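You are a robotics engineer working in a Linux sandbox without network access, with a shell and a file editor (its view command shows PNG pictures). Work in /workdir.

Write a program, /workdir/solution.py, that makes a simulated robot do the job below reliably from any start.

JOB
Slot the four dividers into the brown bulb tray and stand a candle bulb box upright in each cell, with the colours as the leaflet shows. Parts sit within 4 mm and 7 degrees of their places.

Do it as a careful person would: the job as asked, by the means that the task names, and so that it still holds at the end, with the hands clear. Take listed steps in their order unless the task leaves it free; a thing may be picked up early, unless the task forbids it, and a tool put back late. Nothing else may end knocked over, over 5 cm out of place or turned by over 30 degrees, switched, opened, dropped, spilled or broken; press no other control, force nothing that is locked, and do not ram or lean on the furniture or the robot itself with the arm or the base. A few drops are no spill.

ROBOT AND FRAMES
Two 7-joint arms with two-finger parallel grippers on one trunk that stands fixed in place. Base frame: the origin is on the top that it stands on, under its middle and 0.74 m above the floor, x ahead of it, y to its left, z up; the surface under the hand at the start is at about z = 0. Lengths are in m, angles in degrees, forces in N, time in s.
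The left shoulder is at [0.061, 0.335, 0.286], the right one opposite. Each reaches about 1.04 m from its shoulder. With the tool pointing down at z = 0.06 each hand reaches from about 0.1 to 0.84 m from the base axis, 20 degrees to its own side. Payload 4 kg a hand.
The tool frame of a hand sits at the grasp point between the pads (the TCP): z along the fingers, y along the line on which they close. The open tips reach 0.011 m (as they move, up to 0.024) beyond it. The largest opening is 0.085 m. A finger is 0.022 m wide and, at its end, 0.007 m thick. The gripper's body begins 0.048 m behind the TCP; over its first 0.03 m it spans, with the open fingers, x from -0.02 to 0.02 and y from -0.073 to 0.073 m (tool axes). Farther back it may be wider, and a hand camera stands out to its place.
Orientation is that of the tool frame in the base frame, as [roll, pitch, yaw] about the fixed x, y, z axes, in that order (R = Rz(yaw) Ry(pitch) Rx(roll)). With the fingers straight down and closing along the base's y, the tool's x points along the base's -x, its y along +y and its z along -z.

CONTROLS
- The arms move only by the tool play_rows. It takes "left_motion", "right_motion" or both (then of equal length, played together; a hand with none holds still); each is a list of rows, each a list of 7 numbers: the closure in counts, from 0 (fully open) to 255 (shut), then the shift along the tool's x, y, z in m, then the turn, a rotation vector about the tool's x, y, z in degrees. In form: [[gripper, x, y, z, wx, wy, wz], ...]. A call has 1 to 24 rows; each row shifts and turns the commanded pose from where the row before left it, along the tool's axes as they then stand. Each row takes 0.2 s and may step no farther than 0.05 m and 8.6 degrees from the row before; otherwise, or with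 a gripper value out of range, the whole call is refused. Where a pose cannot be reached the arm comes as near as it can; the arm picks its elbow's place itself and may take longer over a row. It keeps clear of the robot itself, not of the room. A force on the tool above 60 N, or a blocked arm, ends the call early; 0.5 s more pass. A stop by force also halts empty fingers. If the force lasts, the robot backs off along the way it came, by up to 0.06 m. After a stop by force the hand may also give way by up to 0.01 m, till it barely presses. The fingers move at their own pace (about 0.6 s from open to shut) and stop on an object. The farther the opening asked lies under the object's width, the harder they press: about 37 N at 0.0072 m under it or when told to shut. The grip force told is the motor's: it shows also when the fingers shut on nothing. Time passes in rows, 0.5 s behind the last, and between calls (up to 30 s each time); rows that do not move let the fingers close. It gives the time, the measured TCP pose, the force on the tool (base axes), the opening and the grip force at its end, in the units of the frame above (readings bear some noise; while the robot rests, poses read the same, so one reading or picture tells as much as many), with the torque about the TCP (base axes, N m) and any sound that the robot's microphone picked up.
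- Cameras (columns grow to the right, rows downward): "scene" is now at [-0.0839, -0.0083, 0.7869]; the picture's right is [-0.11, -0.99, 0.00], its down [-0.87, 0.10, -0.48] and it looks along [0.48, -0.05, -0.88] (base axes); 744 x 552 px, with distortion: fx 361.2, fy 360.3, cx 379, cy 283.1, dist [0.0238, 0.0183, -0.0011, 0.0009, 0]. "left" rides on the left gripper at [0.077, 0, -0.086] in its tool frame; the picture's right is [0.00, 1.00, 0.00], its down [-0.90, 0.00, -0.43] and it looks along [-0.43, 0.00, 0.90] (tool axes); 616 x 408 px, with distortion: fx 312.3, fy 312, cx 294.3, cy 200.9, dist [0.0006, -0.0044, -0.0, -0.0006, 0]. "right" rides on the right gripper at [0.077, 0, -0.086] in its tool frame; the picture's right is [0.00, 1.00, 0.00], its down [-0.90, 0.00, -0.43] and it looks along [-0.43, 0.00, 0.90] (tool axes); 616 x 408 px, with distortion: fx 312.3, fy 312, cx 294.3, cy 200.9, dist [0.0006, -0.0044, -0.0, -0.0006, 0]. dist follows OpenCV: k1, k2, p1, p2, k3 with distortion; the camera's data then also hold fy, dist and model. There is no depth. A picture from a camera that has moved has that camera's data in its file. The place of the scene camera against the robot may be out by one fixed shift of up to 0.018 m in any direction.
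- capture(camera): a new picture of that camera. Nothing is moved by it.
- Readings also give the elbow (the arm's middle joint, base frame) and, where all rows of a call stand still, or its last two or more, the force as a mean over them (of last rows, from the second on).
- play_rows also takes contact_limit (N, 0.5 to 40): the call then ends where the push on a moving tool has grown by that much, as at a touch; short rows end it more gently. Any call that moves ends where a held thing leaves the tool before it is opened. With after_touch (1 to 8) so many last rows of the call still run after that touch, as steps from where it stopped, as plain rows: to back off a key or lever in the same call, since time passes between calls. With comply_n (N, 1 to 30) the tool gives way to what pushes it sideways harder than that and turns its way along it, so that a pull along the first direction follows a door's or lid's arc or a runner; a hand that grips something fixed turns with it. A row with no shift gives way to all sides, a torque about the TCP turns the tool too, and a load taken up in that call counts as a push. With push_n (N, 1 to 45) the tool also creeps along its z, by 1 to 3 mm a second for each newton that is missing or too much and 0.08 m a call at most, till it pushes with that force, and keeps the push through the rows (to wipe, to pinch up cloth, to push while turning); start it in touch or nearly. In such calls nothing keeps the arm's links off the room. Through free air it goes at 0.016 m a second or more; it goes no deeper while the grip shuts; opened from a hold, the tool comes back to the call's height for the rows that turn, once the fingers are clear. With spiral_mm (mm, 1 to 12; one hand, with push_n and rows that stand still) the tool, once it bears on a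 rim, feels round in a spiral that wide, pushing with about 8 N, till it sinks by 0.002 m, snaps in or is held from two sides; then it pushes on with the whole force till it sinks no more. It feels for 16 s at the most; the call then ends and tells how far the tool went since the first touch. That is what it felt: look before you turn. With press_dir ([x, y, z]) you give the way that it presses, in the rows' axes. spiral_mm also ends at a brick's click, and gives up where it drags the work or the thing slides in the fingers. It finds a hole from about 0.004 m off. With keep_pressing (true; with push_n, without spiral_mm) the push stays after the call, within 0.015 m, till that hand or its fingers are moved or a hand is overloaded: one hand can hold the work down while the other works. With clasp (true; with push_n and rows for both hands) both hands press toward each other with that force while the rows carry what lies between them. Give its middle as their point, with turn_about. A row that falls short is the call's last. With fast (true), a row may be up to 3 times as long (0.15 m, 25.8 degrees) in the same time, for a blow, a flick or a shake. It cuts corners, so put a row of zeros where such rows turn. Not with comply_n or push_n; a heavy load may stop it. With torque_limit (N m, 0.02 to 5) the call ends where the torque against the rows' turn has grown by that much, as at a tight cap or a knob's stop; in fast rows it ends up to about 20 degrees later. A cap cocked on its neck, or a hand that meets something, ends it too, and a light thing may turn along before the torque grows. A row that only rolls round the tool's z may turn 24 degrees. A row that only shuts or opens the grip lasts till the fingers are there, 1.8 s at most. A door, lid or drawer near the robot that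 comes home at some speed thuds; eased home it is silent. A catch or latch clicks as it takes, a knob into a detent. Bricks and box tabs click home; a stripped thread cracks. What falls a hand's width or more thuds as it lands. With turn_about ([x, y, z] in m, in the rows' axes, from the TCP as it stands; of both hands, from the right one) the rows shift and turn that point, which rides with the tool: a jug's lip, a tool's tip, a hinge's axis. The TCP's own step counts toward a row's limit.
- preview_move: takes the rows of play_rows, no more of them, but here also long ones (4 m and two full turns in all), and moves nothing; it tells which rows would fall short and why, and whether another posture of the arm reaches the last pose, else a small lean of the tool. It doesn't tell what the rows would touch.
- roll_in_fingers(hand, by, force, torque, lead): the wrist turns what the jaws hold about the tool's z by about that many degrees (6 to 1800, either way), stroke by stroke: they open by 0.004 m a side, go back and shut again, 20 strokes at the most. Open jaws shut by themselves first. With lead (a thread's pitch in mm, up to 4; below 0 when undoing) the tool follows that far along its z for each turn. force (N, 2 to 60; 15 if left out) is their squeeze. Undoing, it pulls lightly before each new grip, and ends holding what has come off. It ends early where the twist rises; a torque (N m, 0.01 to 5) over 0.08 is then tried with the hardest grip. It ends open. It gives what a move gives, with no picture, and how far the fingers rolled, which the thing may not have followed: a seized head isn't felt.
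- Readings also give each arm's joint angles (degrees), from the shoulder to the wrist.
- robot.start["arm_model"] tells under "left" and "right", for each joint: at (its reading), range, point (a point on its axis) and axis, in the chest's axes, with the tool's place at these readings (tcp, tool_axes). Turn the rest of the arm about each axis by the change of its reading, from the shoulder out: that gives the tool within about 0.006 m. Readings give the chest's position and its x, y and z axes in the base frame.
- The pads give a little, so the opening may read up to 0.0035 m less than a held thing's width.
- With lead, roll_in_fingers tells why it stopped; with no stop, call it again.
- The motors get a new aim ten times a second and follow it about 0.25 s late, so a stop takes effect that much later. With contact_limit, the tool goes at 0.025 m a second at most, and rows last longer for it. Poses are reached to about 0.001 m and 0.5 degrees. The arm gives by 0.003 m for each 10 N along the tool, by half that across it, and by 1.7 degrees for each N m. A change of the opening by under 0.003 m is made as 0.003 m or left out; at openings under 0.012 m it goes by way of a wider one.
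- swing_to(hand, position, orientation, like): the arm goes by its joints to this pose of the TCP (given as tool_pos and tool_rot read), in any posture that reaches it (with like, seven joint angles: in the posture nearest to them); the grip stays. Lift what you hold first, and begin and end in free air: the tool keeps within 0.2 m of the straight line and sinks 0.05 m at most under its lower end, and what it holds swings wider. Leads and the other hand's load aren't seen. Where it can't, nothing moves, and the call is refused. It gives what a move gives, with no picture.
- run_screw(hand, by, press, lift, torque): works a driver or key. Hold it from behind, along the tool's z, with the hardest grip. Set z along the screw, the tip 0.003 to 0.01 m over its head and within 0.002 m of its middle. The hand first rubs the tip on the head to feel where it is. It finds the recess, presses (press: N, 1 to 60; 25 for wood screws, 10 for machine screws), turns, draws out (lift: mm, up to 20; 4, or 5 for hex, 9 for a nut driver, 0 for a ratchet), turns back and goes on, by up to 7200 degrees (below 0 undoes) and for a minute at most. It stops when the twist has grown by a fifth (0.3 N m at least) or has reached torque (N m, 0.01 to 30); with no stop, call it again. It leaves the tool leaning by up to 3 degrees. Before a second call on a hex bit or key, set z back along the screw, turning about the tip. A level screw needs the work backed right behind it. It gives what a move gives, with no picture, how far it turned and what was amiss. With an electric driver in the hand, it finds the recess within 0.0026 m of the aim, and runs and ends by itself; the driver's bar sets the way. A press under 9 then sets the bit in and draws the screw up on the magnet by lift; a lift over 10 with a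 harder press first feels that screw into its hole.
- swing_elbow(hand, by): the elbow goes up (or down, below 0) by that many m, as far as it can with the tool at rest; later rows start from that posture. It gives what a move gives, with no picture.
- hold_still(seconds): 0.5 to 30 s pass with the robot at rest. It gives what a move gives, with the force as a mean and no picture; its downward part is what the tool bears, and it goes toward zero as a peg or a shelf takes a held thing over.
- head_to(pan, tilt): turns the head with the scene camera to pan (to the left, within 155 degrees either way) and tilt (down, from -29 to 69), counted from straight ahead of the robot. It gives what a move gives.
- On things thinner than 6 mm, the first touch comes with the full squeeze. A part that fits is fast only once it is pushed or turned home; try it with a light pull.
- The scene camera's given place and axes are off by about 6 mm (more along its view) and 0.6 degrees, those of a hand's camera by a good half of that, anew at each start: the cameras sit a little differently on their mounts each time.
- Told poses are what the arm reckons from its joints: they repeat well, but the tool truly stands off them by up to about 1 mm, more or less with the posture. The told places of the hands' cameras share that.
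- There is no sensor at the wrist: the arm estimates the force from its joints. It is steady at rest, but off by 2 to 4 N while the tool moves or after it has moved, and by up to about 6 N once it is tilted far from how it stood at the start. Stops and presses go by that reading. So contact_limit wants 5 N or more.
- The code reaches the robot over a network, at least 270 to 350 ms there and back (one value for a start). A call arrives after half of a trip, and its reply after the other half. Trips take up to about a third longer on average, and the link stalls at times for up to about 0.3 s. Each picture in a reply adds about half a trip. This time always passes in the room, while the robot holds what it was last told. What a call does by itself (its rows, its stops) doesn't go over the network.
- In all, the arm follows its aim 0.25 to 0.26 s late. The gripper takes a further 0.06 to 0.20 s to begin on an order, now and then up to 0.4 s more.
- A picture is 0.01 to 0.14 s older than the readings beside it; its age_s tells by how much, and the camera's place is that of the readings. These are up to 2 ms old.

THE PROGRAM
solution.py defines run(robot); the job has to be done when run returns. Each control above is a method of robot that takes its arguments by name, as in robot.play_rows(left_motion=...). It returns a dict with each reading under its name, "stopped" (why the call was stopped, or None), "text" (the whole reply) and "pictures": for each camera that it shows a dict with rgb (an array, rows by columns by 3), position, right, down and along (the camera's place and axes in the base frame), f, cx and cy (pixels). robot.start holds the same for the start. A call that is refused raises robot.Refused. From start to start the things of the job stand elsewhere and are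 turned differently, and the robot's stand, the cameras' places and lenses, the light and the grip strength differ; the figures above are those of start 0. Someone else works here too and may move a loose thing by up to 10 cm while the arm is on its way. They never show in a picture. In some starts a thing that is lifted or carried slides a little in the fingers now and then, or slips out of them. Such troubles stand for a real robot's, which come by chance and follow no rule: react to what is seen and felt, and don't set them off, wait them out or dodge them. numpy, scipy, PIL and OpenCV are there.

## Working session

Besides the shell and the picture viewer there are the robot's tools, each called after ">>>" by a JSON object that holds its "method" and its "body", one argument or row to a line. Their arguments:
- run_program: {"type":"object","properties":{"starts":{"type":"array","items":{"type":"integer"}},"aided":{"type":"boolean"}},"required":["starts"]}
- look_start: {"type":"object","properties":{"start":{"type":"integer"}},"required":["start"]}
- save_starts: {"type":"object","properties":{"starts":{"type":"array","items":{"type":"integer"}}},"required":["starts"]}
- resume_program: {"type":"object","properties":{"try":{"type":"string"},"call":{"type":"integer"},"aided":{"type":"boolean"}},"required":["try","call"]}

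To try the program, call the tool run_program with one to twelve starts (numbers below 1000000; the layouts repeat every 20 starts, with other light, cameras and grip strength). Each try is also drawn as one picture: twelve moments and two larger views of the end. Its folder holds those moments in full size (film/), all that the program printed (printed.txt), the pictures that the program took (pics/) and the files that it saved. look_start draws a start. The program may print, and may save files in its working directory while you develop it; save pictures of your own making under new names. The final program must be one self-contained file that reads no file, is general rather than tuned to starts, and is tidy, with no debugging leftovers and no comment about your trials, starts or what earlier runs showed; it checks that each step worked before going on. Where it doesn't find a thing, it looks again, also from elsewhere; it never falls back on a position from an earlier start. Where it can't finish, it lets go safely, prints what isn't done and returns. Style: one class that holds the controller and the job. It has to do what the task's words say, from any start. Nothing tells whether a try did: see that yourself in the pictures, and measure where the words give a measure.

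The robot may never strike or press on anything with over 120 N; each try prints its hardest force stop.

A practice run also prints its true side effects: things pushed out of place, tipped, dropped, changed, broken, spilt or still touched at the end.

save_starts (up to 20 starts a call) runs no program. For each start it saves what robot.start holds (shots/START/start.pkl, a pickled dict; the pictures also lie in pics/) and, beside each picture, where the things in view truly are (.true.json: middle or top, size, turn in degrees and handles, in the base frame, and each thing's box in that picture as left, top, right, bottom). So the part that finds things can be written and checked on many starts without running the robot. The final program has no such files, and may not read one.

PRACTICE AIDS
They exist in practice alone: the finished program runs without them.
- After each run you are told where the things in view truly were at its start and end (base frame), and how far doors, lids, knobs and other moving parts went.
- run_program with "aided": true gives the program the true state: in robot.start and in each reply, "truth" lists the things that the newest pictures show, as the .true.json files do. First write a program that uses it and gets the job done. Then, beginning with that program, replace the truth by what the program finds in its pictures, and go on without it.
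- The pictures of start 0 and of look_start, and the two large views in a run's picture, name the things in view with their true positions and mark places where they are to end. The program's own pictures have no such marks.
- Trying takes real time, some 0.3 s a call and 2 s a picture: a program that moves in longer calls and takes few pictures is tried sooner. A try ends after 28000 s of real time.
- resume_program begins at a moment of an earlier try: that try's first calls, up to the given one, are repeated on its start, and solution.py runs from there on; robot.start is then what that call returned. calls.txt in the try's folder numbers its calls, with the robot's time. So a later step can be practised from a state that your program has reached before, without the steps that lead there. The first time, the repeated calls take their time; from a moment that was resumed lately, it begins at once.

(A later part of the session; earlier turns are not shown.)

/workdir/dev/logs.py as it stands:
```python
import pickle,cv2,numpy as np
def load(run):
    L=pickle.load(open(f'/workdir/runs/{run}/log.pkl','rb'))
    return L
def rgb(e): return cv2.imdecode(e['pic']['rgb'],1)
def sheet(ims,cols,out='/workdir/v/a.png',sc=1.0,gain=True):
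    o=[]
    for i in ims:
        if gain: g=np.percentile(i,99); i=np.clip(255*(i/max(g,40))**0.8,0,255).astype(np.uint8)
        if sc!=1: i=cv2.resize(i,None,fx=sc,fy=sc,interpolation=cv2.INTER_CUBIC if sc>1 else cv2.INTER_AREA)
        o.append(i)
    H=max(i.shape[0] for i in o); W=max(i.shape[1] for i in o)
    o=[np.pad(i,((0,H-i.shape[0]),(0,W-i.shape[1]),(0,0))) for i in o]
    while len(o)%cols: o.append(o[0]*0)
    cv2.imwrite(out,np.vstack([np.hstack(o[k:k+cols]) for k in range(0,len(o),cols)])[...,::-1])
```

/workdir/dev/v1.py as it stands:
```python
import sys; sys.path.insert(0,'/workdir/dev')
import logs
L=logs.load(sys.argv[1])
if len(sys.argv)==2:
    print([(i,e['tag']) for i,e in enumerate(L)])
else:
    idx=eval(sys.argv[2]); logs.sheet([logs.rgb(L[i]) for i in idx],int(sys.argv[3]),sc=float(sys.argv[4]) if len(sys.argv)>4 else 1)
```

View /workdir/v/map.png

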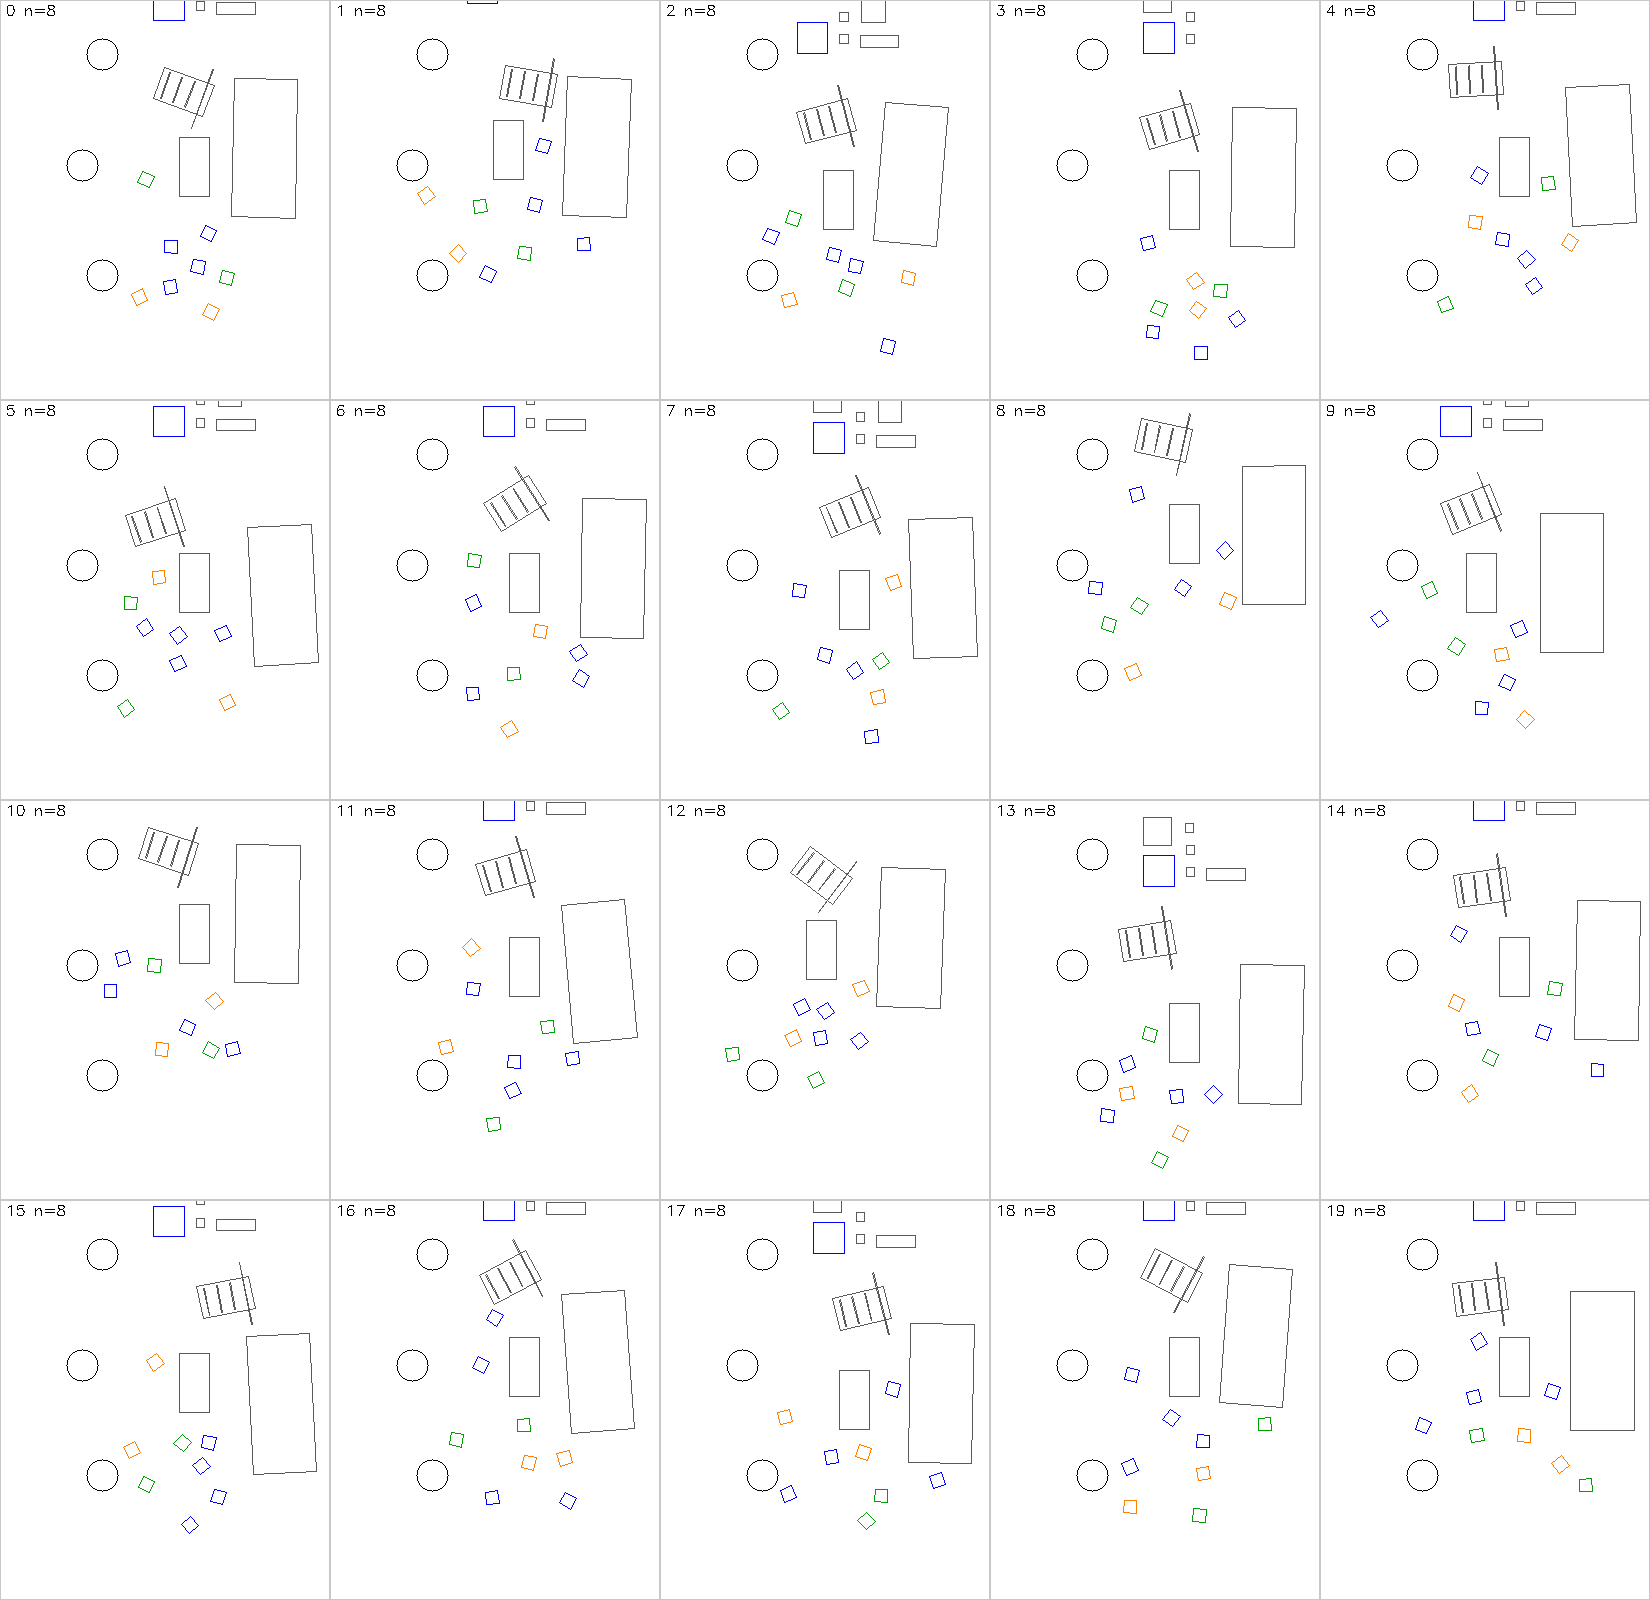

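```bash
cd /workdir && python3 dev/v1.py 008_start5 "[19,20,21,22,25,28,30,31,34,37,56,57]" 3 0.85; cp v/a.png v/b.png; python3 dev/v1.py 008_start5 "[58,59,60,61,63,64,66,108,110,117,118,121]" 3 0.85
```

```text
(no output)
```

View /workdir/v/b.png

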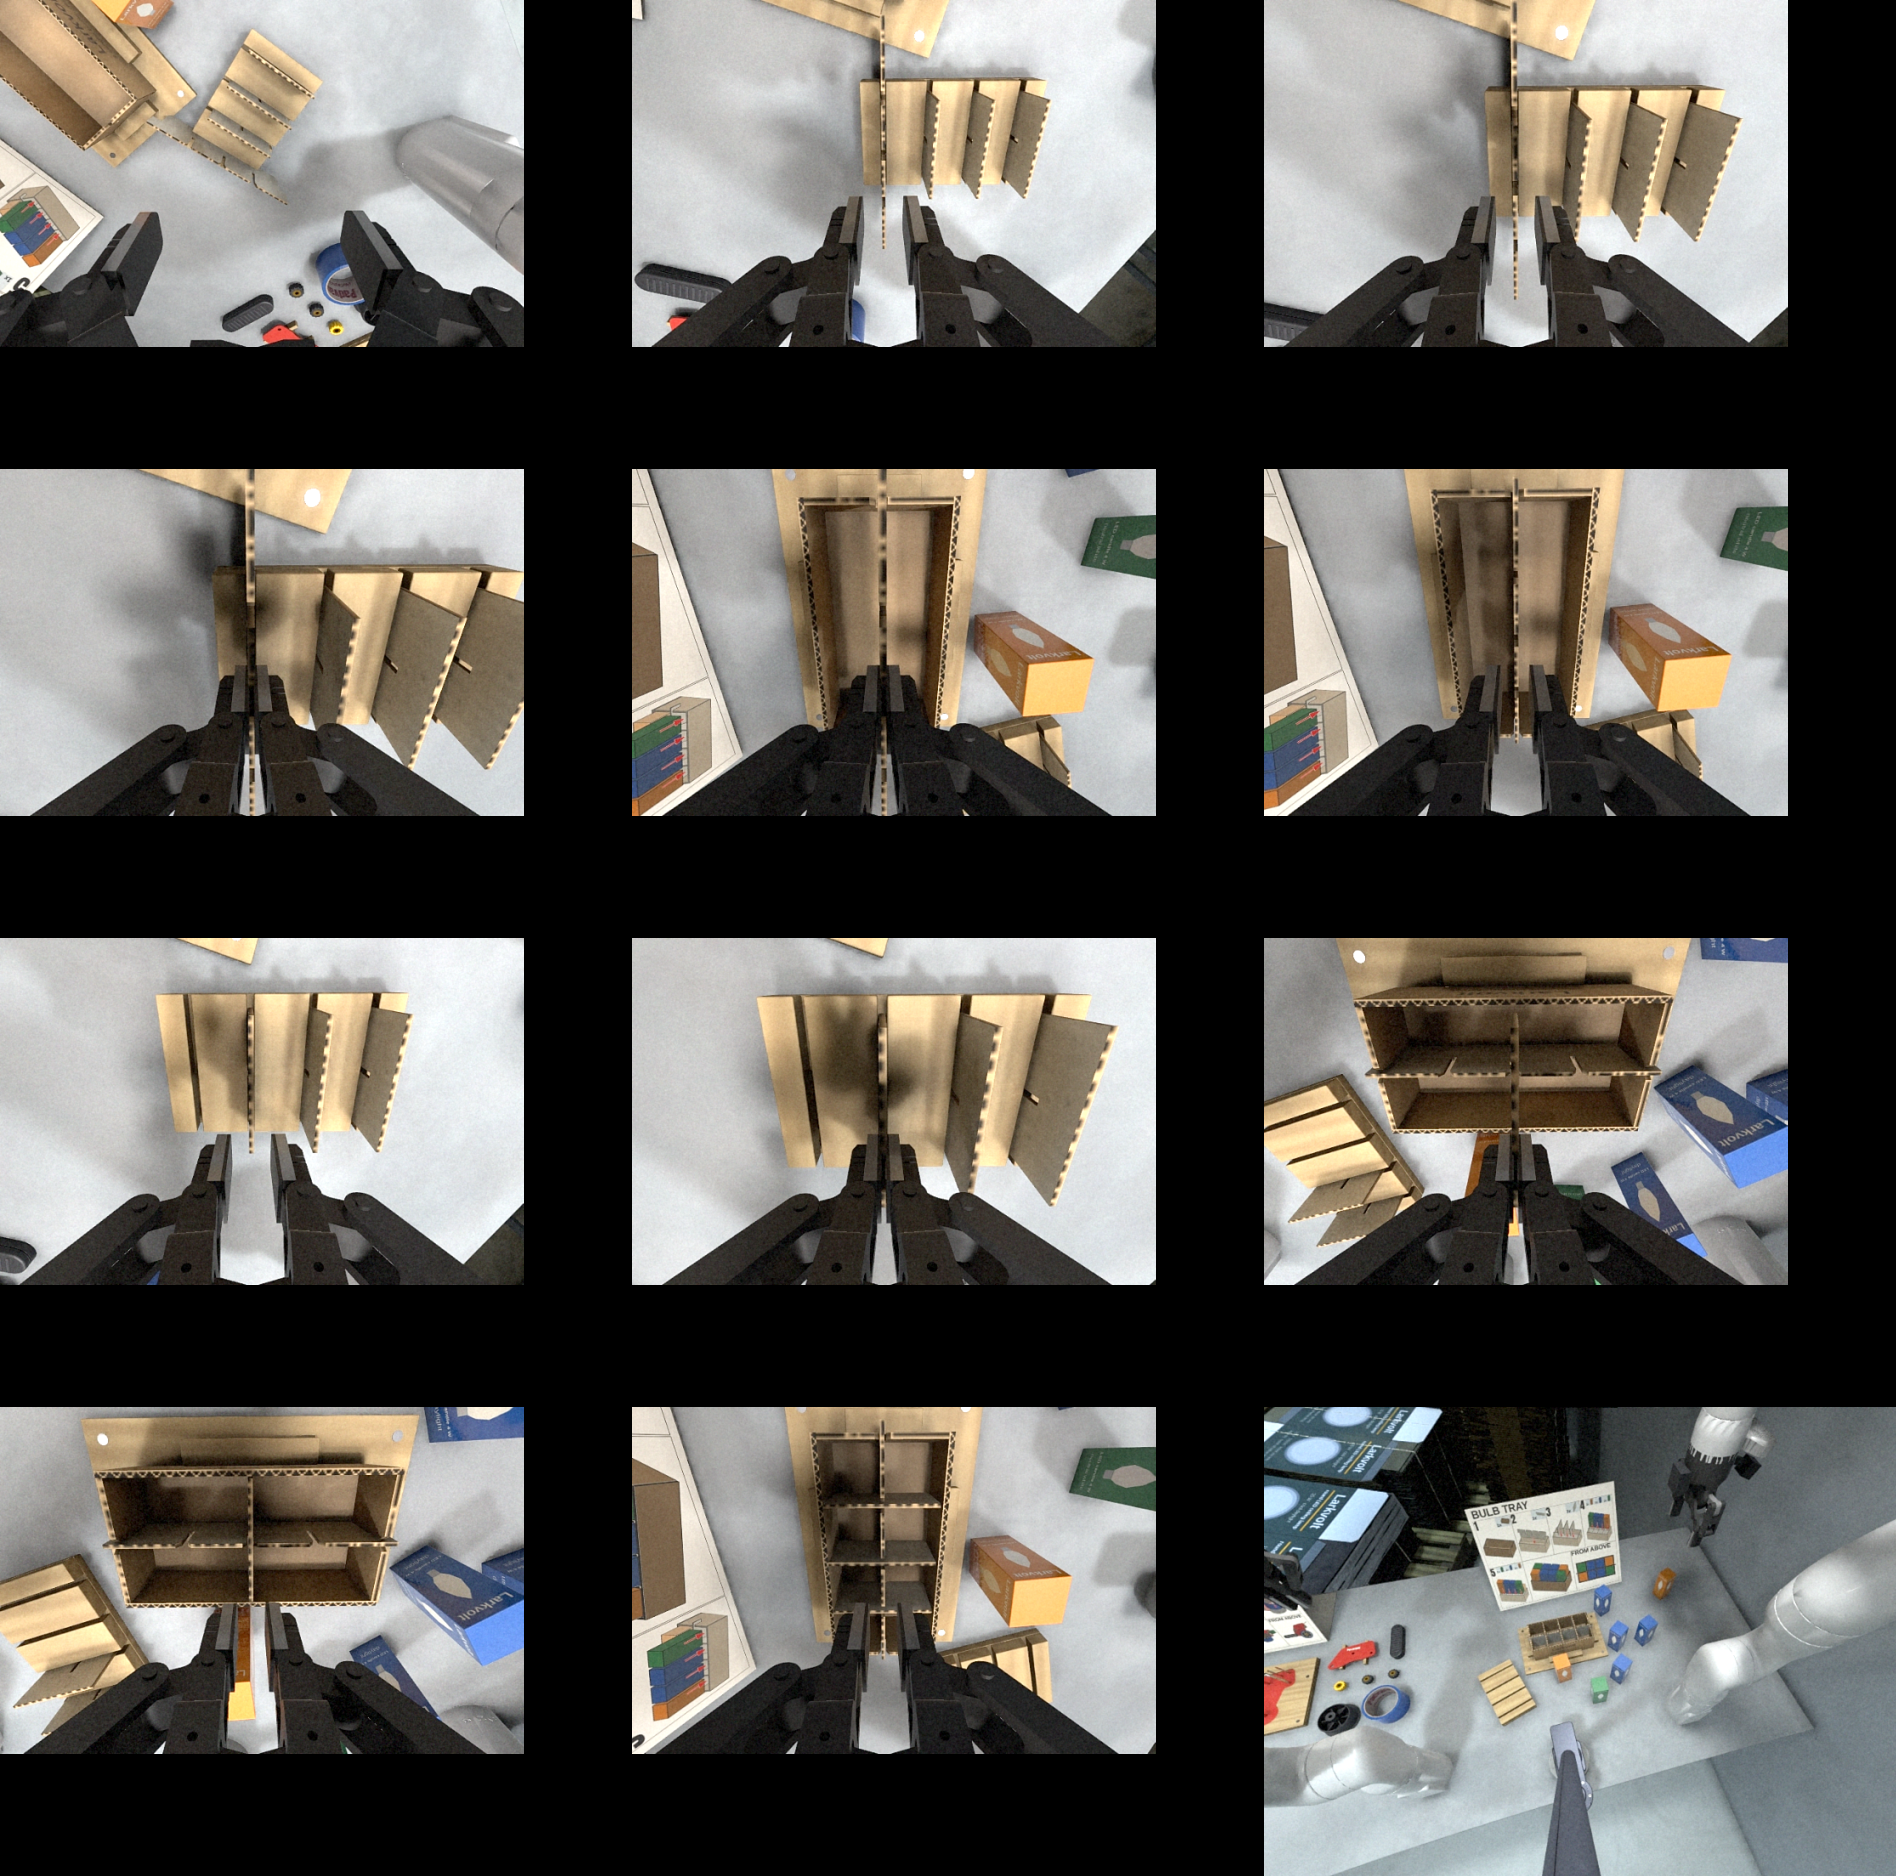

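View /workdir/v/a.png

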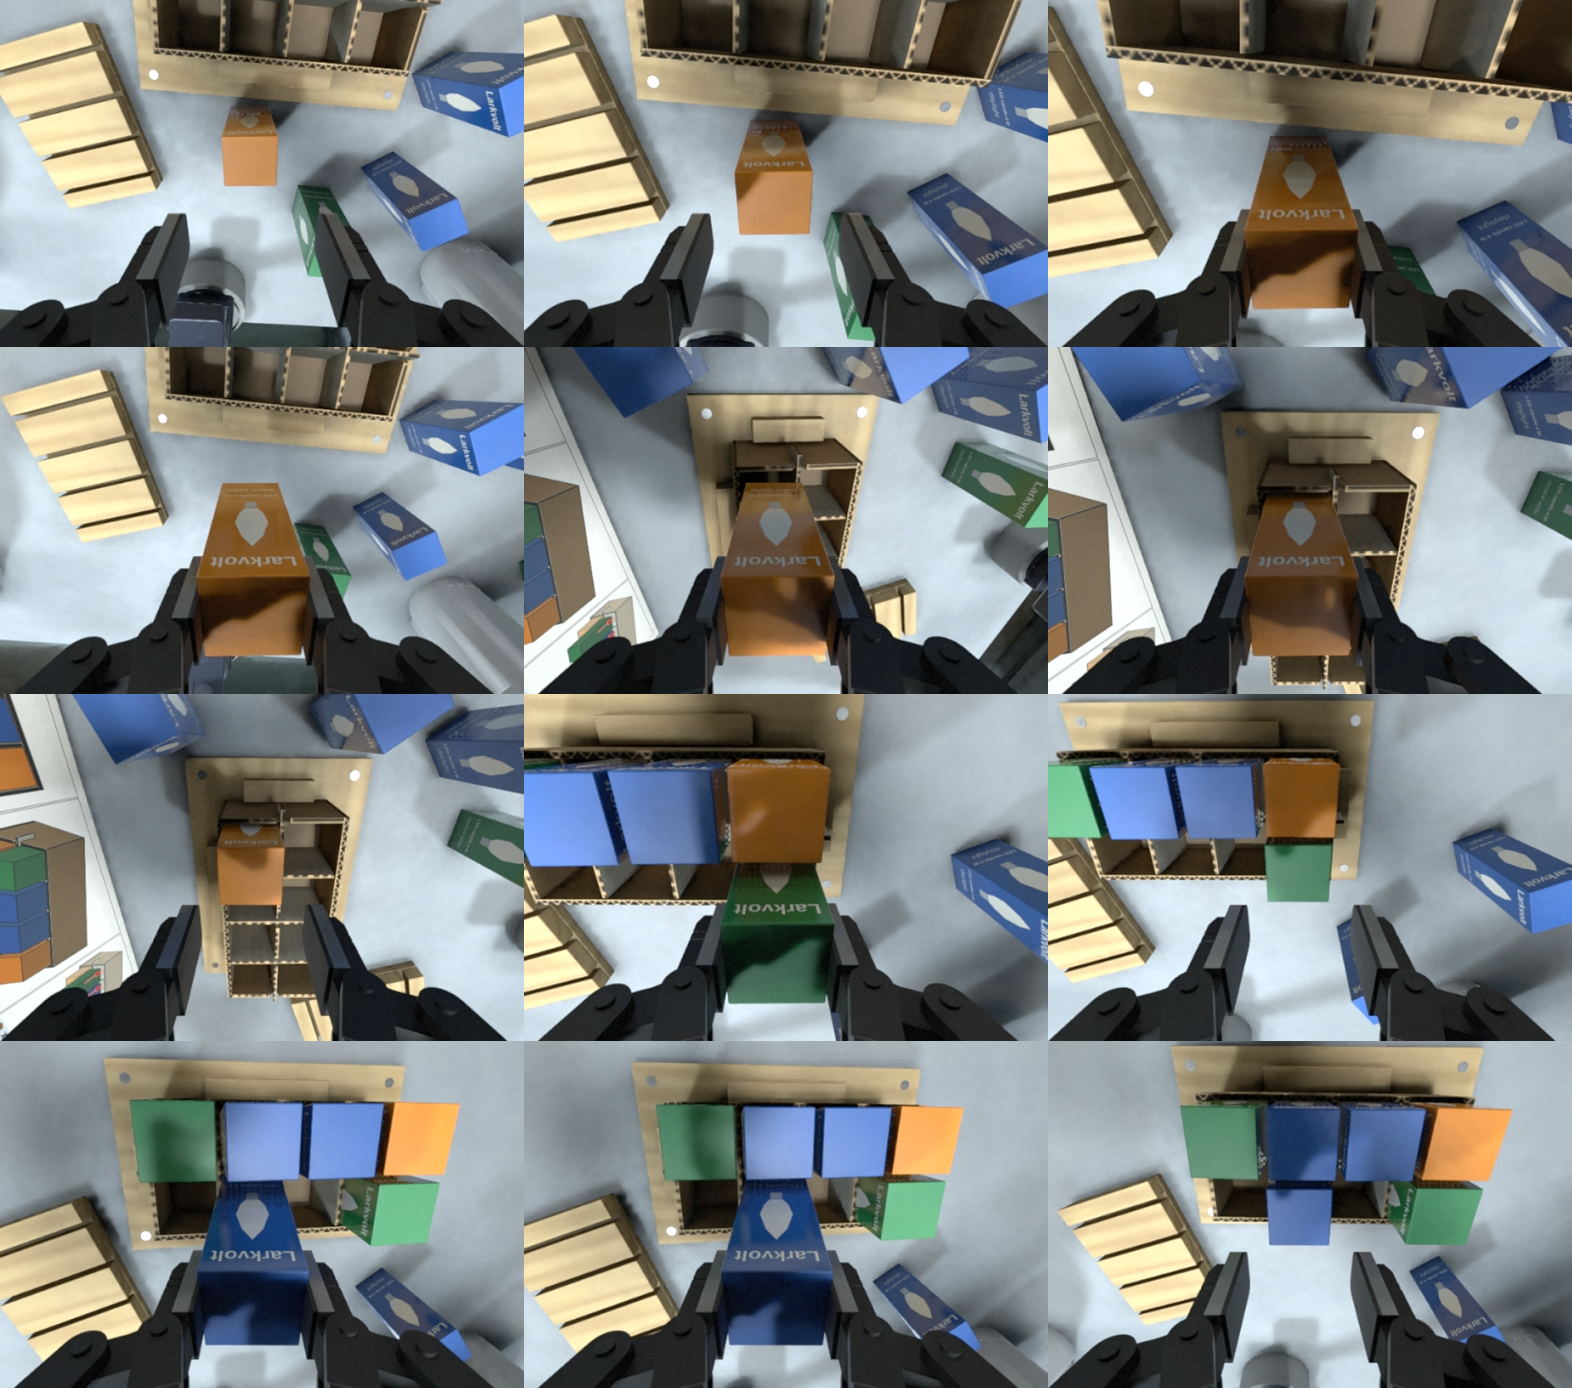

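```bash
cd /workdir/dev && cat q7.py; echo ----; cat q10.py; echo ----; cat q12.py; echo ----; grep -n "cal" aided3.py; cat ../runs/009_start13/printed.txt | head -20; ls ../runs/009_start13; head -30 ../runs/009_start13/calls.txt
```

```text
exec(open('dev/off.py').read())
import pickle
D=pickle.load(open('v/cal.pkl','rb'))
def cal(T,obs,useT=True):
    def res(x):
        M=CAMERA_MOUNT@pose(x[:3],x[3:6]); o=[]
        for p in obs:
            P=p.points.copy(); b=P[:,2]<0.03
            P[b]=apply(upright(x[9],x[10],0,x[11]),P[b]*[0.1595/BOARD[0],0.2495/BOARD[1],1]); P[~b]=apply(upright(x[6],x[7],0,x[8]),P[~b]*[1+x[12]/0.088,1+x[13]/0.176,1])
            v=Record(pose=p.carrier@M,lens=p.lens)
            o.append(np.sum((project(v,apply(T,P))-p.pixels)*p.normals,1)*np.sqrt(p.weights))
        return np.concatenate(o+[x[:6]/np.array([.004]*3+[.007]*3)])
    z=optimize.least_squares(res,np.zeros(14),loss='soft_l1',f_scale=0.7,x_scale=0.001); return z.x
def plane(v,F,w,h,res):
    u,vv=np.meshgrid(np.arange(-w/2,w/2,res),np.arange(h/2,-h/2,-res))
    im=cv2.remap(v.image,project(v,apply(F,np.dstack([u,vv,0*u]))).astype(np.float32),None,cv2.INTER_CUBIC)
    im=np.clip(im,0,None)**0.8*190; im=np.clip(im,0,255).astype(np.uint8)
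    for g in (-0.0015,0.0015):
        y=int(round((h/2-g)/res)); im[y,::6]=(0,255,255)
    return im
ims=[]
for r,h,T,obs in D:
    if (r,h) not in (('008_start7','left'),('007_start2','left')): continue
    x=cal(T,obs); print(x*np.array([1e3]*3+[57.3]*3+[1e3,1e3,57.3]*2+[1e3]*2))
    L=logs.load(r); s=blank(int(r[-1])); s.mounts[h]=CAMERA_MOUNT@pose(x[:3],x[3:6])
    V=[replay(s,e) for e in L if e['tag']=='cal' and e['cam']==h]
    TT=T@upright(0,0,0,x[8])
    for k in (1,2,3,4):
        ims+=[plane(V[k],TT@upright(a,b,0.071,c),0.05,0.012,0.00011) for a,b,c in ((0.044,0.03,np.pi/2),(-0.044,0.03,np.pi/2),(0.022,0.088,0),(0.022,-0.088,0))]
logs.sheet(ims,4,gain=False)
----
exec(open('dev/off.py').read())
ims=[]
for r in ('008_start7','007_start2','008_start5','008_start9'):
    s,L=calibrated(r); Lf=tpose(truth(int(r[-1])),'tray leaflet')[0]
    vs=[replay(s,e) for e in L if e['tag'] in('survey','cal')]
    sheet=Lf@pose(turn=(0,LEAFLET_LEAN,0))
    def rect(y0,y1,z0,z1,piece): 
        c=[(0,y0,z0),(0,y1,z0),(0,y1,z1),(0,y0,z1)]; return [line(c[i],c[(i+1)%4],piece=piece) for i in range(4)]
    S=Record(lines=np.vstack(rect(-.21,.21,0.002,0.299,0.03)),blocks=[])
    f=fit(vs,S,sheet,[.005,.005,0.002,0,0.02,.02]); print(r,f.support,f.count,(inverse(sheet)@f.pose)[:3,3]*1000,np.degrees(turn_of(inverse(sheet)@f.pose)))
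    v=max(vs,key=lambda v:in_sight(v,apply(sheet,[(0,-.125+a,0.068+b) for a in(-.08,0,.08) for b in (-.06,.04)])).sum()-np.linalg.norm(v.pose[:3,3]-sheet[:3,3]))
    im=strip(v,f.pose@pose((0,-0.125,0.068),np.array([[0,0,-1],[-1,0,0],[0,1,0.]])),0.2,0.16,0.0004,marks=(-.031,0,.031)); 
    for k in range(-2,3): im[::6,int(250+k*0.031/0.0004)]=(0,255,255)
    ims.append(im)
logs.sheet(ims,4,gain=False)
----
exec(open('dev/off.py').read())
import time,pickle
M=pickle.load(open('v/mounts.pkl','rb'))
E={'scene':[],'survey':[],'hover':[],'near':[],'target':[]}; bad=[]; t0=time.time(); n=0
for r in RICH+LEAN:
    L=logs.load(r); i=num(r); s=blank(i); T=first_truth(r,L)
    for h in HANDS:
        if (r,h) in M: s.mounts[h]=M[r,h]
    lf,tr,rk=[tpose(T,k)[0] for k in('tray leaflet','brown bulb tray','rack')]
    v=replay(s,[e for e in L if e['tag']=='scene'][0])
    s.calibrate('scene',[(tr,fit([v],BOARD_SHAPE,find_brown(v,TRAY_SHAPE)[0][1],(.005,.005,0,0,0,.06))),(lf,fit([v],LEAFLET_SHAPE,find_leaflet(v),(.003,.003,.003,0,0,.02)))],1e-5)
    hid=placed(lf,LEAFLET_SHAPE.blocks)+placed(tr,[standing(TRAY)])
    for k,e in enumerate(L):
        tag=e['tag'].split()[0]
        if tag not in E or (tag in('hover','near') and (e['cam']=='left' or r in LEAN)): continue
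        v=replay(s,e); B=find_boxes(v,hid,[(upright(*t['centre'],np.radians(t['yaw'])),BOX+0.004) for t in e['truth'] if 'bulb box' in t['name'] and t['centre'][2]>0.055]); n+=1
        B=[b for b in B if np.abs(apply(inverse(tr),b.pose[:3,3])[:2]/BOARD[:2]).max()>0.5]
        TB=[t for t in (T if tag=='scene' else e['truth']) if 'bulb box' in t['name'] and t['centre'][2]<0.055]
        for b in B:
            m=[t for t in TB if t['name'].startswith(b.kind) and np.linalg.norm(t['centre']-b.pose[:3,3])<0.025]
            if m:
                x=err(b.pose,upright(*m[0]['centre'],np.radians(m[0]['yaw'])),np.pi/2); TB.remove(m[0])
                if r in RICH or tag=='scene': E['target' if tag in('hover','near') and np.linalg.norm(b.pose[:2,3]-v.carrier[:2,3])<0.012 else tag].append(np.r_[x[[0,1,3]],b.support,b.seen,b.filled,b.doubt,np.linalg.norm(b.pose[:2,3]-v.carrier[:2,3])])
            else: bad.append(('FALSE',r,k,tag,b.kind,b.pose[:2,3].round(2),np.round([b.support,b.seen,b.filled,b.doubt],2)))
        for t in TB:
            if in_sight(v,apply(pose(t['centre']),CORNERS*BOX*.7),hid).mean()>0.8: bad.append(('miss',r,k,tag,t['name'][:5],t['centre']))
print(n,time.time()-t0)
for k,x in E.items():
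    x=np.array(x); print(k,len(x),'abs err pct50/90/99/100',[np.percentile(np.abs(x[:,j]),[50,90,99,100]) for j in range(3)],'\n   support',np.percentile(x[:,3],[0,2,10,50]),'filled',np.percentile(x[:,5],[0,2,10,50]))
pickle.dump((E,bad),open('v/boxes.pkl','wb'))
print(len(bad))
for b in bad[:70]: print(*b)
----
105:                try: s.go(h,s.tray@tool_down((x,y,z),np.radians(f),np.radians(l))); s.snap(h,'cal')
long TROUBLE no place ([], 43.2) [0.286 0.082 0.197]
calls.txt
film
film.png
log.pkl
pics
printed.txt
solution.py
1 1.3 s play_rows
2 3.1 s play_rows
3 5.7 s swing_to
4 8.2 s swing_to
5 10.8 s swing_to
6 12.2 s head_to
7 12.5 s capture
8 19.3 s swing_to
9 25.9 s swing_to
10 26.3 s capture
11 27.8 s swing_to
12 29.6 s play_rows
13 32.4 s swing_to
14 35.2 s swing_to
15 35.5 s capture
16 37.3 s play_rows
17 37.6 s capture
18 39.4 s play_rows
19 41.0 s play_rows
20 43.2 s play_rows
21 43.5 s capture
```

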